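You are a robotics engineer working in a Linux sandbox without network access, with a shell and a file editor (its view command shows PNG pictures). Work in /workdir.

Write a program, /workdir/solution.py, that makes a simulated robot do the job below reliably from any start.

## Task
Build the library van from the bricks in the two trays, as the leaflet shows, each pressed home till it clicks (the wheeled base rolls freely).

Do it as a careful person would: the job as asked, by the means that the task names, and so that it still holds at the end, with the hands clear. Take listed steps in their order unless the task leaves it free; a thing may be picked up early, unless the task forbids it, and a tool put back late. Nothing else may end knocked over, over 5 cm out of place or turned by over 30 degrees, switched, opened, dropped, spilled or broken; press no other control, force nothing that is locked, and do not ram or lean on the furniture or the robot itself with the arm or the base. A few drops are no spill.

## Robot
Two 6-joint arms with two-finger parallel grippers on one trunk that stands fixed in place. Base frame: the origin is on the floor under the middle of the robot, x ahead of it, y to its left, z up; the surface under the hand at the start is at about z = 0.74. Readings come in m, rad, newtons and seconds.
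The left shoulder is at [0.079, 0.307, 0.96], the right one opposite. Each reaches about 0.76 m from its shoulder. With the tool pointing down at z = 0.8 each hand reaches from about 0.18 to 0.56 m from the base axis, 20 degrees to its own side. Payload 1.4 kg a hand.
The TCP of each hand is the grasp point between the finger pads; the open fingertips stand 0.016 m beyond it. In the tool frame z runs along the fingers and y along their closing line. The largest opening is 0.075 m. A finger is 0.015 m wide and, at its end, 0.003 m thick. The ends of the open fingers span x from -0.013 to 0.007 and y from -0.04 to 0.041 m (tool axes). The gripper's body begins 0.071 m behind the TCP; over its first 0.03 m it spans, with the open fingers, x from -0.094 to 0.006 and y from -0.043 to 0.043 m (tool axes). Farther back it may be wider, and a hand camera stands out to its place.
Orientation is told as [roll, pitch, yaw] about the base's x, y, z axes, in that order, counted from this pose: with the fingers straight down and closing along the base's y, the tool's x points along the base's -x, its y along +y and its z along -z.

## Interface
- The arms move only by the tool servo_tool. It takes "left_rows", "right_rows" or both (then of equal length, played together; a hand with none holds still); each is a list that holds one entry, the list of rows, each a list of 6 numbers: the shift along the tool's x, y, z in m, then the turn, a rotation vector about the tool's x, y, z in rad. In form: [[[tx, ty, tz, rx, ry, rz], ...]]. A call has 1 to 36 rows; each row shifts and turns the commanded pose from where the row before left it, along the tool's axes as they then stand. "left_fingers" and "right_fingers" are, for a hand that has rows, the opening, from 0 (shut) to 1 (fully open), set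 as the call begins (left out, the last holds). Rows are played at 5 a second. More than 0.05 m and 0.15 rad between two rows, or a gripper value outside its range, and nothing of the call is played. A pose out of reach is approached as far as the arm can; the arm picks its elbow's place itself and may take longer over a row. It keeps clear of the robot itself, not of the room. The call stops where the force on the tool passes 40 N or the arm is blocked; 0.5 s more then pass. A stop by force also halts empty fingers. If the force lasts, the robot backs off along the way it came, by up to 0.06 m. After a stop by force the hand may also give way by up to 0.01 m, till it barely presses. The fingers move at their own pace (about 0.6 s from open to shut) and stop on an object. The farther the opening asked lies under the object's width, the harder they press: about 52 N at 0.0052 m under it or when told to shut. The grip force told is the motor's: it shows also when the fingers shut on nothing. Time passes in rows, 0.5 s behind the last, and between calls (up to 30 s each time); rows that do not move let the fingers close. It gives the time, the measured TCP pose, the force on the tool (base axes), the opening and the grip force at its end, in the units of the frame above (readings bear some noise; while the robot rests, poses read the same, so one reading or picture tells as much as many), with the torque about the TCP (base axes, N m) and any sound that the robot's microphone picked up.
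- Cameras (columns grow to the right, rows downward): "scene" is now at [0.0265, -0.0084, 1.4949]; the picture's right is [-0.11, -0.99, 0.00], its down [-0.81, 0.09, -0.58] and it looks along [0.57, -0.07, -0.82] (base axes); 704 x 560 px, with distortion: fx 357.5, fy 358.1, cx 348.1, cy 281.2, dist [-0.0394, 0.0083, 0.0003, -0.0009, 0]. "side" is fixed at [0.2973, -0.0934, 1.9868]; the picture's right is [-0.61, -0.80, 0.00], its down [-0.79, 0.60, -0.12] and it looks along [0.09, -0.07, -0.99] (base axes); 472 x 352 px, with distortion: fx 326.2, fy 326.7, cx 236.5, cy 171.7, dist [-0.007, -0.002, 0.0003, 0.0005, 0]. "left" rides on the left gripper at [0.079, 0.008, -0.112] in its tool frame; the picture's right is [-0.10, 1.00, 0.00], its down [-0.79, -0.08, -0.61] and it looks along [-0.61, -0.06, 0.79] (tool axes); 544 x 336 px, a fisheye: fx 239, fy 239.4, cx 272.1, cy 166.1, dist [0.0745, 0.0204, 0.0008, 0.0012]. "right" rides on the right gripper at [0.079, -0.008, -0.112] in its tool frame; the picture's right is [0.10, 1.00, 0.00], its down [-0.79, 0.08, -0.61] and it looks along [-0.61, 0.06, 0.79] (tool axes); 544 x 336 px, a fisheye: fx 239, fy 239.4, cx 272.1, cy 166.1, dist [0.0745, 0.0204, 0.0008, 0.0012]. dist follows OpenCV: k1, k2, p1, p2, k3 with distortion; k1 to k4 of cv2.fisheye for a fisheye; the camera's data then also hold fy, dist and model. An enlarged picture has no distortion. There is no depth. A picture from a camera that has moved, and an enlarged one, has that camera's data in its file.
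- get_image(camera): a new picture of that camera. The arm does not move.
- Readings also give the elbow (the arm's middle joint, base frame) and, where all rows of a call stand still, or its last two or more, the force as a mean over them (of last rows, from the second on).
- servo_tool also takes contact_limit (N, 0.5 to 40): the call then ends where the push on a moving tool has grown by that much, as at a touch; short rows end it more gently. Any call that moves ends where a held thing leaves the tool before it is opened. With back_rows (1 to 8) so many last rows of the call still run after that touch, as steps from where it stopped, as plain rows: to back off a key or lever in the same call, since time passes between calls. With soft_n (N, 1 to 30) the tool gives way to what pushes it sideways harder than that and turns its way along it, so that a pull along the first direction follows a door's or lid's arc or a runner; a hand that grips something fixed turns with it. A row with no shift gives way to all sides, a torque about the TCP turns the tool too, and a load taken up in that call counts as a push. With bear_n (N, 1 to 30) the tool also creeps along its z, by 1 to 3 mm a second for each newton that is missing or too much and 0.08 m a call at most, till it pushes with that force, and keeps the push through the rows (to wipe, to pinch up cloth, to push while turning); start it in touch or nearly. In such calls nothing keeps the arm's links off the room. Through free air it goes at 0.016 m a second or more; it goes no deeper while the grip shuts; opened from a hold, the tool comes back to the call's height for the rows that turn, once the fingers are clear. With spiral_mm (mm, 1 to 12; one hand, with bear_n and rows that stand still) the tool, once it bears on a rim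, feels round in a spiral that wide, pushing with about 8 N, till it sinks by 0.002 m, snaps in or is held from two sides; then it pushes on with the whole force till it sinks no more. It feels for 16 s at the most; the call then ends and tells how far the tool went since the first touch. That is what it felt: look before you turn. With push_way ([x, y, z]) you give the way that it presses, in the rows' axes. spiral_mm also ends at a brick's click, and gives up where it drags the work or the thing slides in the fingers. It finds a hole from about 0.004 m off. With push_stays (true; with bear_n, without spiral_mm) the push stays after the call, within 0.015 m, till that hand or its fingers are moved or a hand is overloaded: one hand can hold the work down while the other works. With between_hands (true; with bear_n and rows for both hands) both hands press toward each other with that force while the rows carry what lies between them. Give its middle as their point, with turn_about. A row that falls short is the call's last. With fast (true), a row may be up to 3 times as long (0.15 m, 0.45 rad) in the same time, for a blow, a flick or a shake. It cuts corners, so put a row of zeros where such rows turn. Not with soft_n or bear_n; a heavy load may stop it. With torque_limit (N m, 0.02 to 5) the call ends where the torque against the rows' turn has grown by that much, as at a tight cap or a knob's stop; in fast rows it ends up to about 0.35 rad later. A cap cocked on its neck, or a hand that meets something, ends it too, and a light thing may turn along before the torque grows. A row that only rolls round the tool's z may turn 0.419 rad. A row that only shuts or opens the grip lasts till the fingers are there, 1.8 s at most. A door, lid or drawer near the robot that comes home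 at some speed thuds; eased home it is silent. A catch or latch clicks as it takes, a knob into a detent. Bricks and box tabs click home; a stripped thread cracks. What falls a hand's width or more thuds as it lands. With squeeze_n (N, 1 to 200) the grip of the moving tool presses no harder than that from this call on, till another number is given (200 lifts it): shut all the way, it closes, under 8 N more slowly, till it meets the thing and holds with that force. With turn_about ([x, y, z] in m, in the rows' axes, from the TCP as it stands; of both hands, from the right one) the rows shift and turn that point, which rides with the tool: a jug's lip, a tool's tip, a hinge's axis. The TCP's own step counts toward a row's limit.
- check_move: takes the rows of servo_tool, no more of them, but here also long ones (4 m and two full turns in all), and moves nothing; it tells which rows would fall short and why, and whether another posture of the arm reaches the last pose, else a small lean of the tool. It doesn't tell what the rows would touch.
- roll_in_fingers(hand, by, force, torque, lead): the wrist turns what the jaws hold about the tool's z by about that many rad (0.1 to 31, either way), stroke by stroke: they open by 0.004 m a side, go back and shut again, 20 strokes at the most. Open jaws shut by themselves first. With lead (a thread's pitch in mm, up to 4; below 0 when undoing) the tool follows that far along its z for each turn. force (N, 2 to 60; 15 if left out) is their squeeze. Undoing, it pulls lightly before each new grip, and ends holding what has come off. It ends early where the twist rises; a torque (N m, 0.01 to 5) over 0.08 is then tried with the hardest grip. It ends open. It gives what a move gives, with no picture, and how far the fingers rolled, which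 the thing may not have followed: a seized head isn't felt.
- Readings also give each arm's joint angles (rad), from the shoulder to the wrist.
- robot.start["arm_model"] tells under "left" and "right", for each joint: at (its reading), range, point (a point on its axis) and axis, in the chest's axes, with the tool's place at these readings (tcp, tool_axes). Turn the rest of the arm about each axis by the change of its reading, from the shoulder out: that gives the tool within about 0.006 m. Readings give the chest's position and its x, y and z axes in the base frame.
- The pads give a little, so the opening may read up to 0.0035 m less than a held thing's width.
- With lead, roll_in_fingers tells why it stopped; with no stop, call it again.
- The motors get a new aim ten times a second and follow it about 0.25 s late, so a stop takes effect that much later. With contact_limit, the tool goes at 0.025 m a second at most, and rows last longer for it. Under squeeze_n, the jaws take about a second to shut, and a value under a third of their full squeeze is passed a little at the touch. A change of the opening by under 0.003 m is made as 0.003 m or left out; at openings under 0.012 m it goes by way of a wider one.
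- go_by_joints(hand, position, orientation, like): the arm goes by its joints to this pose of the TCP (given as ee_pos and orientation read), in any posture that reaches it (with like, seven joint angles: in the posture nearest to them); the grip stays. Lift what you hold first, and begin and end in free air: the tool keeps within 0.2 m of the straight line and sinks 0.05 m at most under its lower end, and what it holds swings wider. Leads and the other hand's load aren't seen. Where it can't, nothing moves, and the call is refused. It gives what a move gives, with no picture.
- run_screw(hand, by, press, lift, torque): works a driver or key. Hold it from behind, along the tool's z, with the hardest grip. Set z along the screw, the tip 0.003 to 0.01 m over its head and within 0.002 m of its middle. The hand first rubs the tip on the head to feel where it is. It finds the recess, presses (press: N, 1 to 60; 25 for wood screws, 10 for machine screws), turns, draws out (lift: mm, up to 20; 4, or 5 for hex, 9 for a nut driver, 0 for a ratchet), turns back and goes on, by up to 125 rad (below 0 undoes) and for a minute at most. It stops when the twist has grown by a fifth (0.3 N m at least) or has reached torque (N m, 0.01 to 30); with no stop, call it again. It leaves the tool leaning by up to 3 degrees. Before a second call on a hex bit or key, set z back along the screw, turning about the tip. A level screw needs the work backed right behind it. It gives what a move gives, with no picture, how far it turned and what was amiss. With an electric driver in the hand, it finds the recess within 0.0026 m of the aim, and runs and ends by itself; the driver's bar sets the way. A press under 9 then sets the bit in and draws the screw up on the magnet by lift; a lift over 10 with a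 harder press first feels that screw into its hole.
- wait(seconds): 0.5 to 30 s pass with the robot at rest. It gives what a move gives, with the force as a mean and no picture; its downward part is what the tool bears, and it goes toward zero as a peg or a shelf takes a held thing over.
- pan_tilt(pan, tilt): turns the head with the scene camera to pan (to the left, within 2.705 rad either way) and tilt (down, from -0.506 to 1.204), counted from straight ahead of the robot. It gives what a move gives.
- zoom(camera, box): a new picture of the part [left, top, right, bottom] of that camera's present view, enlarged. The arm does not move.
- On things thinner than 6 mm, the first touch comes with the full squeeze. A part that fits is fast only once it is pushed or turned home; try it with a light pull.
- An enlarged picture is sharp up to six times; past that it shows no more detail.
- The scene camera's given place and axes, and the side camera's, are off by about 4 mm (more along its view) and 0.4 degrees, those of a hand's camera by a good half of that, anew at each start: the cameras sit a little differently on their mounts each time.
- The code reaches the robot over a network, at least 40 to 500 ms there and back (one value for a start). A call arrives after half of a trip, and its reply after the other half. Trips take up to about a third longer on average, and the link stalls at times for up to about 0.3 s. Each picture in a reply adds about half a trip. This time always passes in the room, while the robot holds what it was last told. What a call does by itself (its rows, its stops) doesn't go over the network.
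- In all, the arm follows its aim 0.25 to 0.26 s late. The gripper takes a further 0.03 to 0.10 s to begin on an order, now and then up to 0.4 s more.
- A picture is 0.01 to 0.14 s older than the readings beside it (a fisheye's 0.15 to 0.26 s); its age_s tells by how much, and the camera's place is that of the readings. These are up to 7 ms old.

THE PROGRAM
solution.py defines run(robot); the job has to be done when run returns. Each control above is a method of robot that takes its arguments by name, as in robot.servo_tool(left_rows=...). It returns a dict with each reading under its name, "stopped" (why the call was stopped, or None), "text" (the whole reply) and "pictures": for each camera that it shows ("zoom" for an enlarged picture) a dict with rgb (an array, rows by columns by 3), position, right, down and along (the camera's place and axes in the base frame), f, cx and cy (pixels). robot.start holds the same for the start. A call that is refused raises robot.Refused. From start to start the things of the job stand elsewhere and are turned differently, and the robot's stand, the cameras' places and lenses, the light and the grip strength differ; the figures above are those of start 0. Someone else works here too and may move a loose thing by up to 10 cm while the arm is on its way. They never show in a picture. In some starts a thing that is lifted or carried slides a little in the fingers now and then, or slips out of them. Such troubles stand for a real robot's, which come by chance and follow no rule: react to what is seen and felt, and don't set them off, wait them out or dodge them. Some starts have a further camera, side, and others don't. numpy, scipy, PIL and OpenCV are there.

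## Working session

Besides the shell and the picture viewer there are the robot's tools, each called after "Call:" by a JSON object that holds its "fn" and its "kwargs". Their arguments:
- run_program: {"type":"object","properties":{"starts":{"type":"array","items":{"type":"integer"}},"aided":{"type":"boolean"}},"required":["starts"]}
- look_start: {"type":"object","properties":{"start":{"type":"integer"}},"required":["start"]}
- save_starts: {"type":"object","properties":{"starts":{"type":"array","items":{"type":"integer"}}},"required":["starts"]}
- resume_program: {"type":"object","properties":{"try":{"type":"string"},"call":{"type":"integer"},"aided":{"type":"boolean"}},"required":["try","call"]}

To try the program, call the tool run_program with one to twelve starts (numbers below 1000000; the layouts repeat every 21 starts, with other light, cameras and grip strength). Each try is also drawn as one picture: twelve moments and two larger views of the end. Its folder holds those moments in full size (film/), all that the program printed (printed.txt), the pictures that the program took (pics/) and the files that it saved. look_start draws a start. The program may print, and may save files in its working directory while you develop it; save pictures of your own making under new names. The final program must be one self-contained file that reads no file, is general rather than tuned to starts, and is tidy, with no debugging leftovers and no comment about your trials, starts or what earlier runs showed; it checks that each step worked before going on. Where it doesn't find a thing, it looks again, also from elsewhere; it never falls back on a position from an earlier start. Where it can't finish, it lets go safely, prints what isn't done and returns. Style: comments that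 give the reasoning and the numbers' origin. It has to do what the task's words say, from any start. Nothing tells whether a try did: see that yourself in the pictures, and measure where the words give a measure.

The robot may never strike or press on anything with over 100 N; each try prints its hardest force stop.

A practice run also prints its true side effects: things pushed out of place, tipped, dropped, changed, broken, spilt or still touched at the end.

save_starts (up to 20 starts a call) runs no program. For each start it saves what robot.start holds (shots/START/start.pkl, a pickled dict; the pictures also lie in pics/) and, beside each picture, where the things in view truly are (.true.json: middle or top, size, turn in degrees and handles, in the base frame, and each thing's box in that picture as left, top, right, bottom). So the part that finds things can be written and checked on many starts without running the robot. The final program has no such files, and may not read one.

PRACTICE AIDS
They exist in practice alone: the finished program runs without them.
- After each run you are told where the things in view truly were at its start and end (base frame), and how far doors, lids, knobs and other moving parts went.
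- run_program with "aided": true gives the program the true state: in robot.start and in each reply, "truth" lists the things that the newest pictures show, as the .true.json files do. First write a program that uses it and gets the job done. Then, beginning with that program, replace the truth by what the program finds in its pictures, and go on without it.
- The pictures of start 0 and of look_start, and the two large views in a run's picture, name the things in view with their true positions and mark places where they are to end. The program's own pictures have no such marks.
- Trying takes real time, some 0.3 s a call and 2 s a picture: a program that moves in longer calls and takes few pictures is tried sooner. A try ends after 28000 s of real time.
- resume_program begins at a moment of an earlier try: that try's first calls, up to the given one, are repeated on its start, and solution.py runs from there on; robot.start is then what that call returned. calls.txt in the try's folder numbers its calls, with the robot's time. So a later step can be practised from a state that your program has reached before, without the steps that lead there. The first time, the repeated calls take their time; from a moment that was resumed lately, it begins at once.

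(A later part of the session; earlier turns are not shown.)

View /workdir/runs/056_start184/film.png

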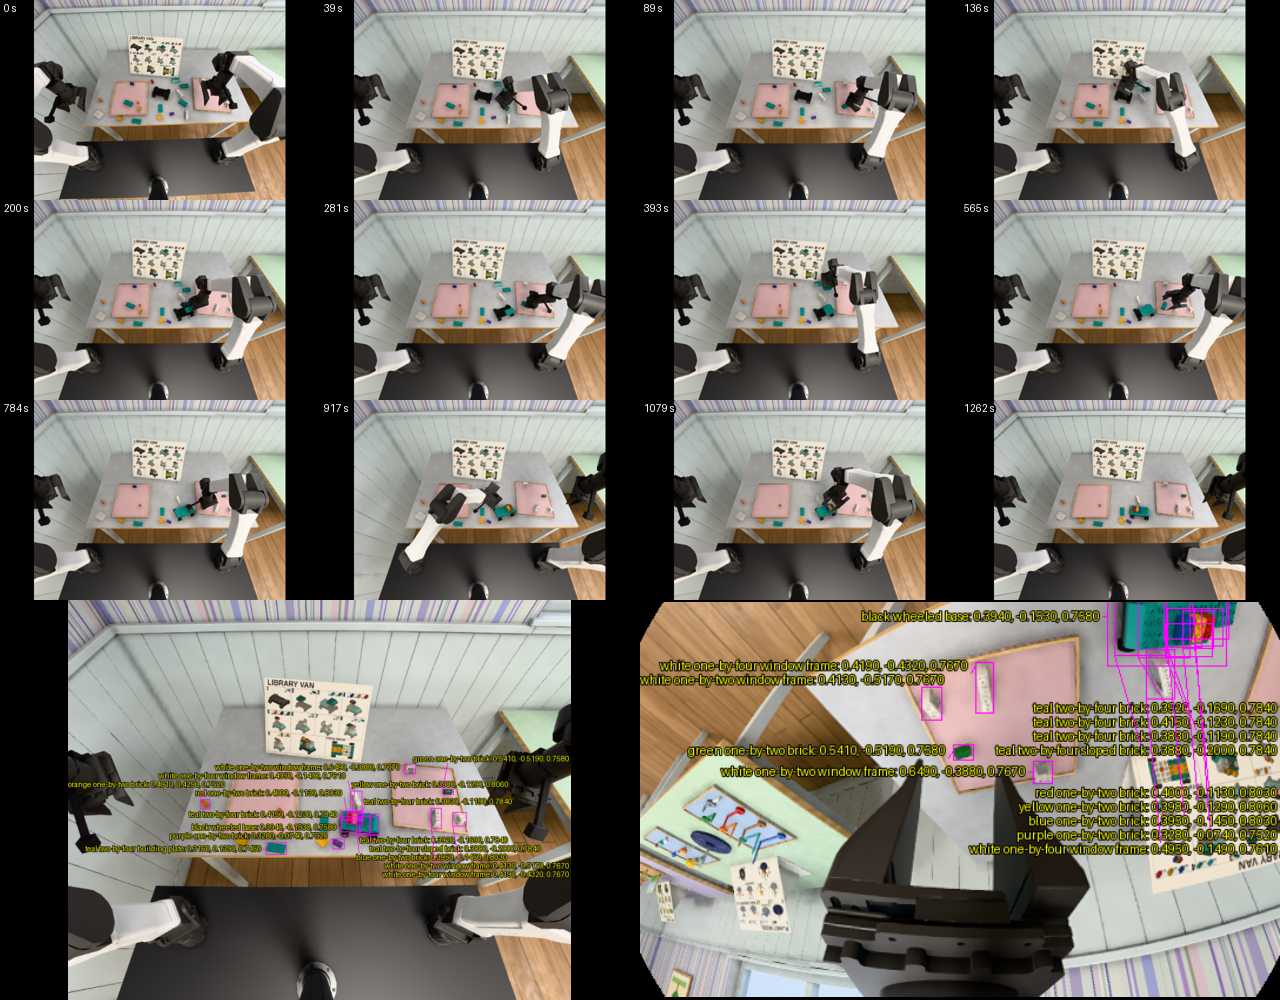

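View /tmp/m.png

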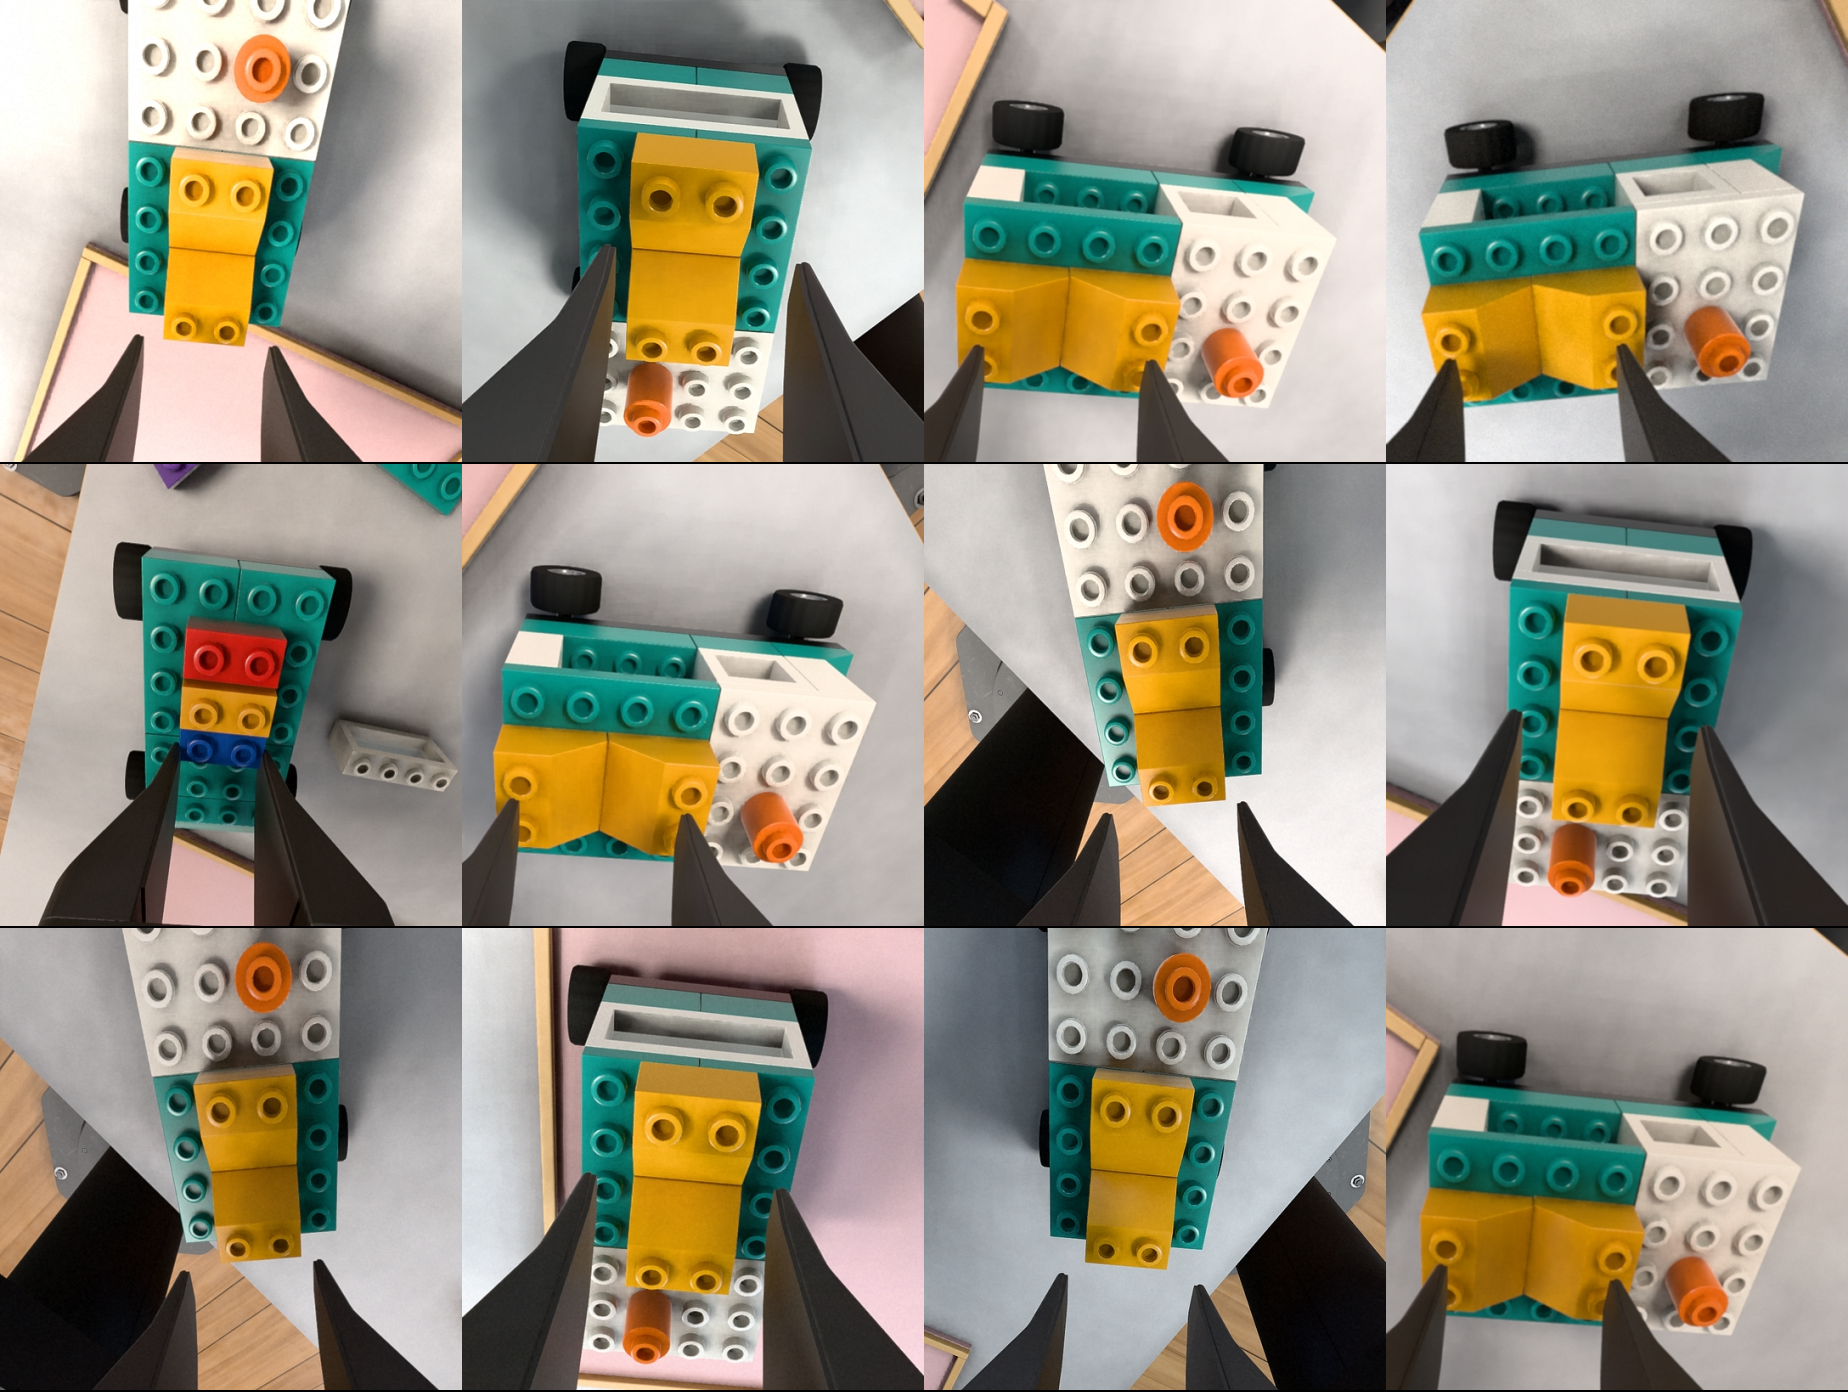

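```bash
cd /workdir && cat src/80_mount.py
```

```text
# ---------------------------------------------------------------------------
# Mounting
# ---------------------------------------------------------------------------

HOVER = 4 * MM          # over the studs' tops, while the part is lined up
TOUCH = 3.8 * MM        # a part's height over its seat where it meets the studs
CATCH = 0.4 * MM        # how far off a part may be and still find the studs
CLUTCH = 3.0            # N that it takes for each stud
HARDEST = 33.0          # N; at 40 the arm stops by itself


class Aim:
    """Where to set a part, given that the pictures may be a little off and where it has missed.

    An outline reads a hair too small, so a part seems farther from the camera
    than it is: too low, and off along the view, which is the tool's x. Parts that sit on
    their studs read 1 mm off that way if they are one stud long, and 0.3 mm if four.
    """

    ERRORS = np.array(list(itertools.product(np.arange(-2.4, 2.41, 0.1) * MM, repeat=2)))

    def __init__(self, kind, view):
        self.view, self.misses = view, []
        self.drift = np.zeros(2)    # how far beyond the foreseen spot the part tends to land
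        studs = 2 * SHAPES[kind].high[:2].max() / PITCH
        self.update((0.25 + 0.7 / studs ** 2) * MM)

    def catches(self, spots):
        distance = np.linalg.norm(spots[..., None, :] - self.ERRORS, axis=-1)
        return 1 / (1 + np.exp(np.minimum((distance - CATCH) / (0.07 * MM), 50)))

    def update(self, bias):
        along, across = self.ERRORS @ self.view + bias, self.ERRORS @ (self.view[1], -self.view[0])
        self.weights = (1 + ((along / (0.27 * MM)) ** 2 + (across / (0.15 * MM)) ** 2) / 4) ** -3
        for spot in self.misses:
            self.weights *= 1 - 0.85 * self.catches(spot)
        chances = [self.catches(spot) @ self.weights for spot in self.ERRORS]
        self.spot, self.best = self.ERRORS[np.argmax(chances)], max(chances)

    def promise(self, spot):
        """The chance at this spot as a share of the best chance."""
        return self.catches(spot) @ self.weights / self.best

    def missed(self, spot, place):
        """Take in that a part which was bound for that spot is seen to stand on its studs at this place.

        It is then 4.05 mm up, so the height that it reads tells how far off it is seen.
        """
        beyond = np.clip(place[:2] - spot, -0.4 * MM, 0.4 * MM)
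        self.misses.append(spot + beyond)
        self.drift += 0.6 * beyond
        self.update(np.clip(0.35 * MM + 0.55 * (4.05 * MM - place[2]), 0, 1.25 * MM))

    def met_neighbour(self, spot):
        """A part that touches its neighbour is just past its place."""
        self.update(SIDE_GAP - spot @ self.view)


class Builder(Porter):
    """Sets the parts on the van."""

    def __init__(self, robot):
        super().__init__(robot)
        self.checked = 0    # how many parts were on the van when the sounds were last counted off
        self.loose = 0      # parts that have popped and have not clicked again, though they were pressed
        self.stuck = None   # the last slot whose part did not come off when it was lifted

    def room_to_mount(self, slot, tool, width):
        """Room for the gripper, with the tool at this pose in the slot's frame."""
        tool = self.van.frame @ slot.frame @ tool
        if self.builder.slack(tool) < 0.08:
            return -1.0
        obstacles = Obstacles(self.van.shape.solids.moved(self.van.frame))
        # A held part reads up to 2 mm low, and tips that open against studs pry the van apart.
        # Beside a plate the tips are level with its seat; it is enough that it gets halfway there.
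        lowest = 2 * MM if slot.kind.startswith("plate") else -2 * MM
        return min(obstacles.room(tool @ shift(z=-back), opening)
                   for back in (lowest, 0.015) for opening in (width, min(FULL_OPENING, width + 6 * MM)))

    def grips_to_mount(self, slot):
        """The grips with which a part can go into its slot."""
        grips = []
        for grip in upright_grips(slot.kind):
            room = self.room_to_mount(slot, grip.tool, grip.width)
            if room > 1.2 * MM:
                cost = grip.cost + max(0, 4 - room / MM)
                grips += [Grip(symmetry @ grip.tool, grip.width, cost) for symmetry in symmetries(slot.kind)]
        return sorted(grips, key=lambda grip: grip.cost)

    def hold_will_do(self, slot, hold):
        """Whether the part can go in as it is held."""
        room = self.room_to_mount(slot, inverse(hold), self.builder.opening + MM)
        return room > 0.5 * MM and -hold[2, 2] > math.cos(8 * DEG)

    def merit(self, slot, hold):
        """Room counts first, up to 4 mm; then the joints' slack."""
        room = self.room_to_mount(slot, inverse(hold), self.builder.opening + MM)
        return min(room / MM, 4) + self.builder.slack(self.van.frame @ slot.frame @ inverse(hold))

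    def free_side(self, slot):
        """The way (slot's axes) that leads away from the part's neighbours; nil if it has none."""
        neighbours = self.van.shape.bodies.moved(inverse(slot.frame))
        points = box_points(SHAPES[slot.kind].box.hulls[0], 4 * MM)
        points = points[points[:, 2] > 2 * MM]
        ways = np.array([(x, y, 0) for x in (-1, 0, 1) for y in (-1, 0, 1)])
        blocked = np.array([neighbours.distance(points + 1.5 * MM * way).min() < 0 for way in ways])
        return unit(-ways[blocked].sum(0))

    def measure(self, slot):
        """The held part's pose in its slot's frame, from one picture that shows both."""
        hand, van, shape = self.builder, self.van, SHAPES[slot.kind]
        around = apply(van.frame @ slot.frame, box_corners((-0.03, -0.03, 0), (0.03, 0.03, 0)))
        picture = hand.look(np.vstack([apply(hand.tool @ hand.hold, shape.corners), around]), 4 * MM)
        fingers = hand.finger_screens()
        screens = fingers + van.shape.bodies.moved(shift(z=-2 * MM) @ van.frame)
        part = refine(picture, shape, hand.tool @ hand.hold, [0.002] * 3 + [0.008] * 3, 1.2 * MM, screens)
        if part.score < 0.7 * hand.hold_score:      # it may have slid in the fingers
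            part = max(part, self.fit_held(hand, picture, screens), key=lambda fit: fit.score)
        screens = fingers + shape.solids.moved(part.frame)
        level = flat(*van.frame[:3, 3], yaw_of(van.frame))
        spread = [0.004] * 3 + [0.008, 0.008, 0.03]
        # A stud's inner rim can be taken for its outer one, and a press bends the arm by
        # some millimetres, so the fit starts from several places.
        guesses = [van.frame] + [part.frame @ shift(z=-height) @ inverse(slot.frame) for height in (0, TOUCH)]
        guesses += [match for _, match in search(
            picture, van.shape, [shift(z=z * MM) @ van.frame for z in (-1.5, 0, 1.5)], 6 * MM, screens, 0.6 * MM)]
        fit = max((refine(picture, van.shape, guess, spread, 1.5 * MM, screens, level) for guess in guesses),
                  key=lambda fit: fit.score)
        fit = refine(picture, van.shape, fit.frame, spread, 0.8 * MM, screens, level)
        seen = inverse(fit.frame @ slot.frame) @ part.frame
        note("measure", seen=seen, scores=np.array([part.score, fit.score]), van=inverse(van.frame) @ fit.frame,
             force=hand.force, picture=picture, shapes=[(shape, part.frame), (van.shape, fit.frame)],
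             screens=[fingers, screens], keep=(slot.kind, len(self.mounted), slot.frame, hand.tool, hand.opening))
        if part.score < 0.18 or fit.score < 0.12:
            raise Trouble(f"the {hand.held} or the van is not where it was")
        hand.hold, hand.hold_score = inverse(hand.tool) @ part.frame, part.score
        van.frame, van.seen_as = fit.frame, None
        return seen

    def rates(self, slot, joints):
        """How each joint shifts and turns the held part, in the slot's axes."""
        hand, axes = self.builder, (self.van.frame @ slot.frame)[:3, :3]
        rates = hand.link.jacobian(hand.true_joints(joints), hand.hold[:3, 3])
        return np.vstack([axes.T @ rates[:3], axes.T @ rates[3:]])

    def come_down(self, slot, away):
        """Bring the part to just over its slot, with the wrist drawn back from the neighbours.

        Gives the ways in which the wrist's joints are to come on from there.
        """
        hand, van = self.builder, self.van
        lean = spin(*np.cross((0, 0, 1), away) * 0.3 * DEG)     # its top must not meet a neighbour first
        height = van.shape.high[2] - slot.frame[2, 3] + 9 * MM
        for attempt in range(4):
            landing = hand.joints_for(van.frame @ slot.frame @ shift(z=TOUCH) @ lean @ inverse(hand.hold))
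            rates, ways = self.rates(slot, landing), np.zeros(6)
            ways[WRIST] = np.where(away @ rates[:3, WRIST] > 0, -1, 1)
            goal = landing - ways * RUN_UP
            goal[SHOULDER] += (HOVER + STUD_HEIGHT - TOUCH) / rates[2, SHOULDER]
            low = hand.tool_at(goal)
            high = shift(z=max(height - HOVER - STUD_HEIGHT, 0.012)) @ low
            if attempt and np.linalg.norm((hand.tool - high)[:2, 3]) < (1 + 0.5 * attempt) * MM:
                break
            hand.poise(high, low)
            self.measure(slot)
        hand.glide(shift(z=low[2, 3] - hand.tool[2, 3]) @ hand.tool, step=0.005)
        return ways

    def line_up(self, slot, ways, aim, away):
        """Shift the part with the wrist until the shoulder alone would set it on its studs.

        The wrist's joints are the finest, as they are nearest. Each stops up to half
        a millimetre off by chance, so those that are off go back and come again.
        Gives the spot where it will land and its height, or None if it has to come down anew.
        """
        hand, gaps = self.builder, []
        lever = np.linalg.norm(SHAPES[slot.kind].high[:2] - PITCH / 2 + SIDE_GAP)    # of its farthest studs
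        for attempt in range(25):
            seen, rates = twist_of(self.measure(slot)), self.rates(slot, hand.joints)
            drop = rates[:, SHOULDER] / rates[2, SHOULDER]
            landing, rates = seen - drop * (seen[2] - TOUCH), rates - np.outer(drop, rates[2])
            landing[:2] += aim.drift
            # If it comes no nearer to a neighbour on the camera's side, it is pushing the van along.
            gaps = gaps[-2:] + [(aim.spot - landing[:2]) @ aim.view]
            if away[:2] @ aim.view < -0.5 and len(gaps) == 3 and min(gaps) > 0.4 * MM > np.ptp(gaps):
                note("NEIGHBOUR", gaps=np.array(gaps) * 1e3)
                aim.met_neighbour(landing[:2])
            miss, askew = landing - np.r_[aim.spot, 0, 0, 0, 0], abs(landing[5]) * lever > (0.16 + 0.005 * attempt) * MM
            note("  land at", at=pose_of(landing), promise=float(aim.promise(landing[:2])))
            if not askew and aim.promise(landing[:2]) > 0.85 - 0.015 * attempt:
                return landing[:2], seen[2]
            moving, wanted = (WRIST, [0, 1, 5]) if askew else (WRIST[:2], [0, 1])
            change = np.zeros(6)
            change[moving] = -np.linalg.solve(rates[np.ix_(wanted, moving)], miss[wanted])
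            if (np.linalg.norm((landing + rates @ change)[3:5]) > 1.5 * DEG
                    or not 1.2 * MM < seen[2] - STUD_HEIGHT < 3 * HOVER):
                return None
            shifts = np.abs(change) * np.linalg.norm(rates[:2], axis=0)
            again = (ways != 0) if askew else shifts >= min(0.15 * MM, shifts.max())
            hand.settle(hand.joints + change, ways * again)
        return None

    def sink(self, slot, height):
        """Set the held part down and press. Gives the place where it stays if it misses its studs, else None.

        A part that has found them yields to about 2.4 mm over its seat and then
        drops; one that has missed them stays at about 4 mm. Small parts can read
        up to 2 mm low, so only the drop counts while there is force to spare.
        """
        hand, studs = self.builder, studs_under(slot)
        forces = sorted({min((CLUTCH * len(studs) + 3) * more, HARDEST) for more in (1, 1.5, 2.2)})
        hand.touch(hand.hold[:3, 3], height - 3 * MM)
        for force in hand.presses(hand.hold[:3, 3], forces):
            seen = self.pose_on(slot)
            if seen[2, 3] < 1.2 * MM or apply(seen, studs)[:, 2].min() > 3.3 * MM or self.unlatched() < 0:
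                break
        hand.relax()
        # The arm has sprung back, so the van's place is read anew, which also gives a second opinion.
        down = self.pose_on(slot)[2, 3] < 3.3 * MM and seen[2, 3] < (2.8 if force == HARDEST else 1.5) * MM
        clicked = self.unlatched() + self.loose < 0     # and that can have been no other part
        return None if down or clicked else seen[:3, 3]

    def pose_on(self, slot):
        """Of a part on its slot. One that can't be made out counts as down, as lifting it might lift the van."""
        try:
            return self.measure(slot)
        except Trouble:
            return np.eye(4)

    def height_over(self, slot):
        return (inverse(self.van.frame @ slot.frame) @ self.builder.tool @ self.builder.hold)[2, 3]

    def lift_off(self, slot):
        """Raise the held part clear of the studs. If the van comes along, set both back and give False."""
        hand, start, before = self.builder, self.builder.tool[2, 3], self.height_over(slot)
        with contextlib.suppress(Trouble):      # a part that can't be made out may hang on the van, too
            for _ in range(3):                  # after a press, the shoulder does not always come at once
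                lift = np.eye(6)[SHOULDER] * (HOVER + MM) / self.rates(slot, hand.joints)[2, SHOULDER]
                hand.follow(joint_path(hand.joints, hand.joints + lift))
                if self.measure(slot)[2, 3] > max(before + 2 * MM, TOUCH - MM):
                    return True
                if hand.tool[2, 3] > start + HOVER:
                    self.stuck = slot
                    break
        note("STUCK")
        hand.touch(hand.hold[:3, 3], hand.tool[2, 3] - start)
        hand.relax()
        return False

    def comes_free(self, slot):
        return self.height_over(slot) > TOUCH + 1.5 * MM or self.lift_off(slot)

    def pressing_places(self, slot):
        """How the fingertips can press on a part's free studs: the tool's pose in the van's frame,
        the opening, and the tool's point that pushes.

        First over the middle of the studs that hold the part, then toward their corners.
        A push behind the rear axle would tip the van up and shoot it forward. There one
        tip pushes, and the other waits a millimetre over the studs three rows ahead.
        """
        hand, van, high, places = self.builder, self.van, SHAPES[slot.kind].high, []
        obstacles = Obstacles(van.shape.solids)
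        studs = apply(inverse(slot.frame), van.shape.studs) + (0, 0, STUD_HEIGHT)
        studs = studs[np.abs(studs[:, 2] - high[2]) < MM]
        own = studs[(np.abs(studs) < high + MM).all(1)]
        middles = sorted({tuple(((a + b) / 2).round(4)) for a in own for b in own})
        stances = np.array([(-0.5, 0.5), (0, 0), (0, 3), (-3, 0)]) * PITCH      # of the two tips
        for middle, yaw, stance in itertools.product(middles, range(0, 360, 90), stances):
            axes, aside = pose(pointing(yaw * DEG), middle), stance.mean()
            # A tip lies across one stud, or bridges the gap between two.
            tips = [apply(inverse(axes), studs)[:, :2] - (0, y) for y in stance]
            tips = [near[(np.abs(near) < (9 * MM, MM)).all(1), 0] for near in tips]
            between_axles = np.abs(apply(slot.frame @ axes, [(0, y, 0) for y in stance])[:, 0]) < AXLE - 5 * MM
            if not between_axles.any() or not all(len(near) and abs(near.mean()) < MM for near in tips):
                continue
            tool = slot.frame @ axes @ spin(x=-1.2 * DEG * np.sign(aside)) @ shift(y=aside, z=-FINGERTIP)
            opening = max(0, np.ptp(stance) - FINGER[0, 1])
            if hand.slack(van.frame @ tool) > 0.08 and obstacles.room(tool @ shift(z=-3 * MM), opening, 0) > 2 * MM:
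                roll = abs(hand.joints_for(van.frame @ tool)[5] - hand.joints[5])
                places.append((np.array(middle[:2]), (roll + (opening == 0)) * MM + abs(aside),
                               tool, opening, (0, -aside, FINGERTIP)))
        holding = studs_under(slot)[:, :2]
        targets = [holding.mean(0)] + [0.4 * holding.mean(0) + 0.6 * holding[(holding @ way).argmax()]
                                       for way in ((1, 0.9), (-1, -0.9), (1, -0.9), (-1, 0.9))]
        chosen = [np.argmin([np.linalg.norm(middle - target) + cost for middle, cost, *_ in places])
                  for target in targets if places]
        return [places[index][2:] for index in dict.fromkeys(chosen)]

    def unlatched(self):
        """How many clicks are still to come."""
        return len(self.mounted) - self.checked + self.sounds.count("pop") - self.sounds.count("click")

    def press_on(self, slot, tool, opening, point):
        """Press with the fingertips, harder and harder until nothing is left unlatched."""
        hand, van = self.builder, self.van
        note("FINISH", slot=str(slot), at=inverse(slot.frame) @ tool, opening=opening)
        hover = van.shape.high[2] + 9 * MM + FINGERTIP - tool[2, 3]     # sideways only over all that is built
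        clear = shift(z=-hover - 0.013)
        self.travel(hand, hand.joints_for(van.frame @ tool @ clear), opening)
        for attempt in range(7):
            self.locate(hand, van, 6 * MM)
            miss = (inverse(van.frame @ tool) @ hand.tool)[:3, 3]
            note("  over", miss=miss * 1e3)
            if attempt and np.abs(miss[:2]).max() < (1.2 + 0.4 * attempt) * MM:
                break
            hand.poise(van.frame @ tool @ shift(z=-hover), van.frame @ tool)
        else:
            raise Trouble(f"the fingertips do not get over the {slot}")
        hand.glide(van.frame @ tool, step=0.004, free=False)
        hand.touch(point, 0)
        # Behind the axle the wrist also has to keep the van from rolling out from under it.
        hardest = HARDEST if abs(apply(tool, point)[0]) < AXLE - 5 * MM else 24
        least = min(CLUTCH * len(studs_under(slot)) + 3, hardest - 4)
        for force in hand.presses(point, (least, (least + hardest) / 2, hardest)):
            in_the_air = hand.force[2] < 0.5 * force - 4 and not hand.stopped
            if self.unlatched() <= 0 or in_the_air:
                break
        hand.relax()
        hand.glide((van.frame @ tool if in_the_air else hand.tool) @ clear)
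        van.seen_as = None
        if in_the_air:
            raise Trouble(f"the fingertips did not bear on the {slot}")

    def latch(self):
        """Press on the parts that may be unlatched, the newest first, until each has clicked.

        A part that is held is mostly a little tilted and goes down without
        latching. Under the fingertips it is free to lie flat. After a pop any part
        may be the loose one. But two parts that latch at once sound as one click,
        so once a click has followed, two presses that bring no other clear a part.
        """
        for attempt, index in itertools.product(range(5), reversed(range(len(self.mounted)))):
            suspect = index >= self.checked or "pop" in (self.sounds if attempt < 2 else self.sounds[-1:])
            if suspect and self.unlatched() > 0:
                for place in self.pressing_places(self.mounted[index])[attempt:attempt + 1]:
                    self.press_on(self.mounted[index], *place)
        note("LATCHED", left=self.unlatched())
        if self.checked < len(self.mounted) and "click" not in self.sounds and self.mounted[-1] != self.stuck:
            # The newest part has not clicked at all, so it only lies there and has to go on anew.
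            slot = self.mounted.pop()
            self.parts.append(Part(slot.colour, slot.kind, self.van.frame @ slot.frame @ shift(z=TOUCH)))
            self.van.shape = SHAPES["base"]
            for slot in self.mounted:
                self.van.shape = self.van.shape.joined(SHAPES[slot.kind], slot.frame)
        if self.unlatched() < 0 or self.sounds[-1:] != ["click"]:
            self.loose = max(0, self.loose + self.unlatched())
        self.checked = len(self.mounted)
        self.sounds.clear()

    def seat(self, slot):
        """Line the held part up and press, over and over until its studs hold it."""
        hand, van = self.builder, self.van
        away, aim, ways = self.free_side(slot), Aim(slot.kind, unit(hand.hold[0, :2])), None
        for _ in range(14):
            if ways is None:
                if not self.hold_will_do(slot, hand.hold):
                    raise Trouble(f"the {hand.held} has slid too far in the fingers")
                ways = self.come_down(slot, away)
            lined_up = self.line_up(slot, ways, aim, away)
            if lined_up is None:
                if not self.comes_free(slot):
                    return
                hand.glide(shift(z=van.shape.high[2] - slot.frame[2, 3] + 3 * MM) @ hand.tool)
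                ways = None
            else:
                spot, height = lined_up
                place = self.sink(slot, height)
                if place is None or not self.lift_off(slot):
                    return
                note("MISSED", spot=spot * 1e3)
                aim.missed(spot, place)
            self.locate(hand, van, 6 * MM)      # it may have rolled
        raise Trouble(f"the {hand.held} does not find its studs")

    def mount(self, slot):
        hand, van, part = self.builder, self.van, self.builder.held
        note("MOUNT", slot=str(slot))
        above = van.frame @ slot.frame @ shift(z=van.shape.high[2] - slot.frame[2, 3] + 0.025)
        self.travel(hand, hand.joints_for(above @ inverse(hand.hold)))
        self.check_hold(hand)
        self.locate(hand, van, 0.012)
        try:
            self.seat(slot)
        except Trouble:     # the part is then set aside, so it must not hang on the van
            if hand.opening < NOTHING_HELD or self.comes_free(slot):
                raise
        note("SEATED")
        self.parts.remove(part)
        self.mounted.append(slot)
        van.shape = van.shape.joined(part.shape, slot.frame)
        self.let_go(hand, hand.opening + 8 * MM)
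        self.locate(hand, van, 8 * MM)
        self.latch()

    def advance(self, slot, parts):
        """One move toward having the slot filled with one of these parts."""
        hand, grips = self.builder, self.grips_to_mount(slot)
        if not grips:
            raise Trouble(f"the place of the {slot} is out of reach")
        for part in parts:
            if part.rest:
                return self.turn_over(part)
        ways = [(*way, part) for part in parts
                for way in itertools.islice(self.ways_to_take(part, [hand], grips, self.obstacles(part)), 4)]
        if not ways:
            part = min(parts, key=lambda part: self.nearest_hand(part).link.reach(part.middle))
            return self.bring(part, lambda obstacles: self.places_for_builder(part, grips, obstacles), grips)
        _, _, grip, part = min(ways, key=lambda way: way[0])
        self.pick(hand, part, grip)
        # The part's frame is turned to suit the slot, as far as that leaves the part as it is.
        holds = [hold for hold in hand.hold @ symmetries(slot.kind) if self.hold_will_do(slot, hold)]
        if not holds:
            return self.set_aside(hand, grips)
        hand.hold = max(holds, key=lambda hold: self.merit(slot, hold))
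        return self.mount(slot)
```

```bash
cd /workdir && cat src/90_run.py; cat dev/gom.py; cat dev/go.py; cat dev/n.sh; ls dev
```

```text
# ---------------------------------------------------------------------------
# The job
# ---------------------------------------------------------------------------

class Job(Builder):
    """Follows the leaflet, and starts over from what it sees whenever a step goes wrong."""

    def __init__(self, robot):
        super().__init__(robot)
        self.searched = False       # whether the hands have looked for what the last survey did not find

    def open_slots(self):
        """What is still to be mounted, in order: from the rear, and from the builder's side.

        So each part has its neighbours on one side or in one corner only. What stands
        behind the rear axle comes last, as pressing on it needs studs of the same height ahead.
        """
        side = 0 if self.builder is None else apply(inverse(self.van.frame), self.builder.link.points[0])[1]
        return [slot for step in LEAFLET
                for slot in sorted(step, key=lambda slot: (slot.u <= -3, slot.u, -side * slot.v))
                if slot not in self.mounted]

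    def missing(self):
        """Models of the parts that are still needed and have not been found."""
        counts = collections.Counter((slot.colour, slot.kind) for slot in self.open_slots())
        counts.subtract((part.colour, part.kind) for part in self.parts)
        return [Part(*name) for name in counts.elements()]

    def parts_for(self, slot):
        return [part for part in self.parts if (part.colour, part.kind) == (slot.colour, slot.kind)]

    def survey(self):
        """Find the van and all loose parts with the scene camera."""
        for hand in self.hands:
            self.park(hand)
        self.hands[0].read(self.robot.pan_tilt(pan=0, tilt=1.0))
        if self.furniture is None:
            self.furniture = Furniture(self.robot.get_image(camera="scene")["pictures"]["scene"])
        tiles = [self.robot.zoom(camera="scene", box=[x, y, x + 190, y + 151])["pictures"]["zoom"]
                 for x in (20, 180, 340, 500) for y in (150, 270)]
        gone, self.vanished, self.searched = self.vanished, None, False

        def credible(part):
            # What the head sees where a hand has just found nothing is left for the hands to search for.
            return str(part) != str(gone) or np.linalg.norm(part.middle - gone.middle) > 0.015

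        view = Overview(Picture(stitch(tiles, self.furniture.work_space())), self.furniture, credible=credible)
        vans = view.find([Part("black", "base", shape=self.van and self.van.shape)])
        if not vans:
            raise Trouble("the van is not to be seen")
        # What lies on the van can't be told from it in this view.
        self.van, self.parts = vans[0], vans + [part for part in self.parts if part.perched and part is not self.van]
        self.parts += view.find(self.missing())
        note("SURVEY", missing=[str(p) for p in self.missing()], lying=[str(p) for p in self.parts if p.rest],
             picture=view.picture, shapes=[(part.shape, part.frame) for part in self.parts])

    def look_from_above(self, hand, spot, best_yaw=180):
        """Hold the camera 0.3 m over a spot; at a yaw of 180 it is on the far side, where the head does not see."""
        views = [(yaw, pose(pointing(yaw * DEG, tilt * DEG), (*spot, TABLE)) @ shift(x=-0.03, z=-0.2))
                 for yaw in range(0, 360, 30) for tilt in (0, 25, -25)]
        _, tool = max(views, key=lambda view: min(hand.slack(view[1]), 0.15) - abs(view[0] - best_yaw) / 3000)
        self.travel(hand, hand.joints_for(tool), FULL_OPENING)

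    def scan(self, hand, spot):
        """Add the missing parts that the hand's camera shows clearly and whole around a spot."""
        picture, fingers = hand.look(np.array([(*spot, TABLE)]), 0.2), hand.finger_screens()

        def credible(part):
            # A tray's pale corner can pass for a white part, but with much less evidence than a real one.
            corners = apply(part.frame, part.shape.box.hulls[0])
            return (part.evidence > (35 if part.colour == "white" else 20)
                    and picture.holds(picture.project(corners)[0], 10).all()
                    and not fingers.hide(corners, picture.eye).any())

        self.parts += Overview(picture, self.furniture, self.parts, credible).find(self.missing())
        note("SEARCH", missing=[str(p) for p in self.missing()], picture=picture, evidence=[round(p.evidence) for p in self.parts[-4:]],
             shapes=[(part.shape, part.frame) for part in self.parts])

    def seek_on_van(self, hand):
        """Add the dropped parts that have come to lie on the van.

        In any one picture the van's own studs can pass for a part, so a find has to hold from three sides.
        """
        van, views = self.van, []
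        for yaw in (60, 300, 180):
            self.look_from_above(hand, van.middle[:2], yaw)
            self.locate(hand, van, 0.025)
            views.append((hand.look(apply(van.frame, van.shape.corners), 0.015), van.frame, hand.finger_screens()))
            note("VIEW", picture=views[-1][0], keep=(views[-1][0].rgb, views[-1][0].f, views[-1][0].centre, van.frame, [_SLOTS.index(s) for s in self.mounted], hand.tool, hand.opening, [(p.colour, p.kind) for p in self.missing()]))
        levels = np.unique(van.shape.studs[:, 2].round(4)) + van.frame[2, 3] + TOUCH / 2

        def agreement(part, place):
            scores = []
            for picture, frame, fingers in views:
                fit = refine(picture, part.shape, frame @ place, [2 * MM] * 3 + [0.03] * 3, 2 * MM, fingers)
                scores.append(fit.score * self.has_colour(picture, part, fit, fingers))
            return min(scores)

        for part in (part for part in self.missing() if str(part) in self.dropped):
            places = [inverse(frame) @ match.frame
                      for (picture, frame, fingers), u, level in itertools.product(views, (-3, 0, 3), levels)
                      for match in self.matches_in(picture, part, apply(frame, (u * PITCH, 0, 0)), level, fingers)[:8]]
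            places += [part.shape.upside_down(place) for place in places]
            best = max(places, key=functools.partial(agreement, part), default=None)
            note("SEEK", part=str(part), best=best, agreement=sorted([round(float(agreement(part, p)), 2) for p in places])[::-1][:8],
                 picture=views[-1][0], shapes=[(part.shape, van.frame @ best)] if places else [])
            if places and agreement(part, best) > 0.38:
                part.frame = van.frame @ best
                self.parts.append(part)

    def search_table(self):
        """Look for what is missing with the hands' cameras: on and around the van first, then all over the table."""
        self.searched = True
        for hand in sorted(self.hands, key=lambda hand: hand is not self.builder):
            self.seek_on_van(hand)      # which also shows the hand where it is
            side = np.sign(hand.link.points[0, 1])
            spots = [self.van.middle[:2] + (0.05, y) for y in (-0.06, 0.06)]
            for spot in spots + [(x, side * y) for y in (0.07, 0.22, 0.37, 0.52) for x in (0.32, 0.43, 0.54, 0.65)]:
                if not self.missing():
                    return
                self.look_from_above(hand, spot)
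                self.scan(hand, spot)

    def recover(self):
        """Get the hands empty and clear of the table."""
        for hand in self.hands:
            part = hand.held
            if part and hand.opening > NOTHING_HELD:
                hand.glide(shift(z=0.03) @ hand.tool)
                self.set_aside(hand)
            elif part:
                part.frame = hand.tool @ hand.hold
                self.let_go(hand, 0.03)
                if part is not self.van:
                    self.parts.remove(part)
                    self.dropped.add(str(part))
                    if np.linalg.norm((part.middle - self.van.middle)[:2]) < 0.1:
                        self.seek_on_van(hand)
            elif hand.tool[2, 3] < TABLE + 0.2:
                self.let_go(hand, hand.opening + 0.01)

    def listen(self):
        """A part under strain can pop out of its latch some 15 s later, so the last ones get time for that."""
        self.park(self.builder)
        self.builder.read(self.robot.wait(seconds=30))
        return self.unlatched() <= 0

    def step(self):
        """The next move; True once there is nothing more to do."""
        if self.builder is None:
            for hand in self.hands:
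                if not hand.find_own_fingers():     # the table is a better background than the room
                    self.look_from_above(hand, (0.45, hand.link.points[0, 1]))
                    hand.find_own_fingers()
            self.choose_site()
        if self.prepare_site():
            return False
        if self.sounds or self.unlatched():
            self.latch()
            return False
        if not self.open_slots():
            return self.listen()
        if self.missing() and not self.searched:
            self.search_table()
            return False
        slot = self.open_slots()[0]
        if not self.parts_for(slot):
            raise Trouble(f"no {slot.colour} {slot.kind} is to be seen")
        self.advance(slot, self.parts_for(slot))
        return False

    def work(self):
        troubles, moves, known, done = 0, 0, self.van is not None, False
        while not done and troubles < 9 and moves < (36 if self.open_slots() else 6):
            checkpoint(self)
            mounted, moves = len(self.mounted), moves + 1
            try:
                if not known:
                    self.recover()
                    self.survey()
                    known = True
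                done = self.step()
            except Exception as trouble:    # also a refused call, or a fit that breaks down on a poor picture
                note("TROUBLE", what=str(trouble) if isinstance(trouble, Trouble) else __import__("traceback").format_exc())
                print(f"Starting the step anew: {trouble}.")
                if not isinstance(trouble, Rethink) or any(hand.held for hand in self.hands):
                    troubles, known = troubles + 1, False
            if len(self.mounted) > mounted:
                troubles = moves = 0
        self.finish()

    def finish(self):
        """Leave the hands empty and clear, and tell what is not done."""
        for _ in range(3):
                self.recover()
                for hand in self.hands:
                    self.park(hand)
                break
        for slot in self.open_slots():
            print(f"Not done: the {slot} is not mounted.")
        if self.unlatched() + self.loose > 0:
            print(f"Not done: {self.unlatched() + self.loose} of the mounted parts have not clicked.")


def run(robot):
    Job(robot).work()
import sys; sys.path.insert(0,'/workdir/dev')
import spy
# usage: gom.py more try:call ...   one stub for several resumes after a trouble; picks by the start's time
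more=int(sys.argv[1]); table=[]
for a in sys.argv[2:]:
    t,c=a.split(':'); c=int(c); L=spy.load(f'/workdir/runs/{t}')
    times=[]
    for r in L[:c+1]:
        r=r[2] if isinstance(r,tuple) else r.get('reply',r)
        if isinstance(r,dict) and 'time' in r: times.append(r['time'])
    table.append((times[-1],t,c))
print(table)
open('/workdir/solution.py','w').write(f'''import os;os.environ["OMP_NUM_THREADS"]=os.environ["OPENBLAS_NUM_THREADS"]="1"
import sys; sys.path.insert(0,'/workdir/dev')
from lib import *
from spy import Spy
def run(robot):
    cv2.setNumThreads(1)
    _,t,c=min({table!r},key=lambda e:abs(e[0]-robot.start['time']))
    robot=Spy(robot);SPY[0]=robot
    job=restore(robot,f'/workdir/runs/{{t}}/ck/{{c:04d}}.pkl',int(t.split('start')[1]));STOP_AFTER[0]=len(job.mounted)+{more}
    try:
        job.recover();job.survey();job.work()
    except Enough: pass
''')
import sys
# usage: go.py stop_after [try call start]
stop=sys.argv[1]
body="Job(robot)" if len(sys.argv)<3 else f"restore(robot,'/workdir/runs/{sys.argv[2]}/ck/{int(sys.argv[3]):04d}.pkl',{sys.argv[2].split('start')[1]})"
open('/workdir/solution.py','w').write(f'''import os;os.environ["OMP_NUM_THREADS"]=os.environ["OPENBLAS_NUM_THREADS"]="1"
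import sys; sys.path.insert(0,'/workdir/dev')
from lib import *
from spy import Spy
def run(robot):
    cv2.setNumThreads(1)
    robot=Spy(robot);SPY[0]=robot;STOP_AFTER[0]={stop}
    try: {body}.work()
    except Enough: pass
''')
#!/bin/bash
awk -v a=$2 -v b=$3 '$1>=a && $1<=b' /workdir/runs/$1/notes.txt | sed 's/scores=/s=/; s/promise=/p=/; s/hand=//; s/part=//' | grep -v ' ck real' | cut -c1-${4:-150}
__pycache__
a10.py
a11.py
a12.py
a13.py
a2.py
a3.py
a4.py
a5.py
a6.py
a7.py
a8.py
a9.py
b3.png
b5.png
bias.py
build.py
c1.pkl
c1.py
c2.py
c3.pkl
c3.py
c4.py
c5.py
c6.py
c7.py
dry.py
e1.py
e10.py
e11.py
e12.py
e13.py
e14.py
e15.py
e16.py
e17.py
e18.py
e19.py
e2.py
e20.py
e21.py
e22.py
e23.py
e24.py
e25.py
e26.py
e27.py
e28.py
e29.py
e3.py
e30.py
e31.py
e32.py
e33.py
e34.py
e35.py
e36.py
e37.py
e38.py
e39.py
e4.py
e40.py
e41.py
e42.py
e43.py
e44.py
e45.py
e46.py
e5.py
e6.py
e7.py
e8.py
e9.py
ed.py
ends.sh
f1.py
f2.py
fingers.pkl
go.py
gom.py
gox.py
h.py
header.txt
j1.py
j2.py
j3.py
k1.py
kin0.py
lib.py
m1.png
m2.png
m3.py
m4.py
m5.py
mont.py
n.sh
p1.py
plot.py
pr.py
q1.py
r9.py
s1.py
s2.py
s3.py
s50.py
s51.py
slides.py
spy.py
src_v1
src_v10
src_v11
src_v2
src_v3
src_v4
src_v5
src_v6
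src_v7
src_v8
src_v9
surveys
t1.py
t10.py
t11.py
t12.py
t2.py
t3.py
t4.py
t40.py
t41.py
t42.py
t43.py
t5.py
t50.py
t51.py
t52.py
t6.py
t60.py
t61.py
t62.py
t7.py
t8.py
t9.py
util.py
v1.py
v2.py
v3.py
v4.py
v5.py
v6.py
w1.py
w2.py
w3.py
w4.py
w5.py
w6.py
w7.py
w8.py
x1.py
x2.py
x3.py
x4.py
x5.py
x6.py
x7.py
```

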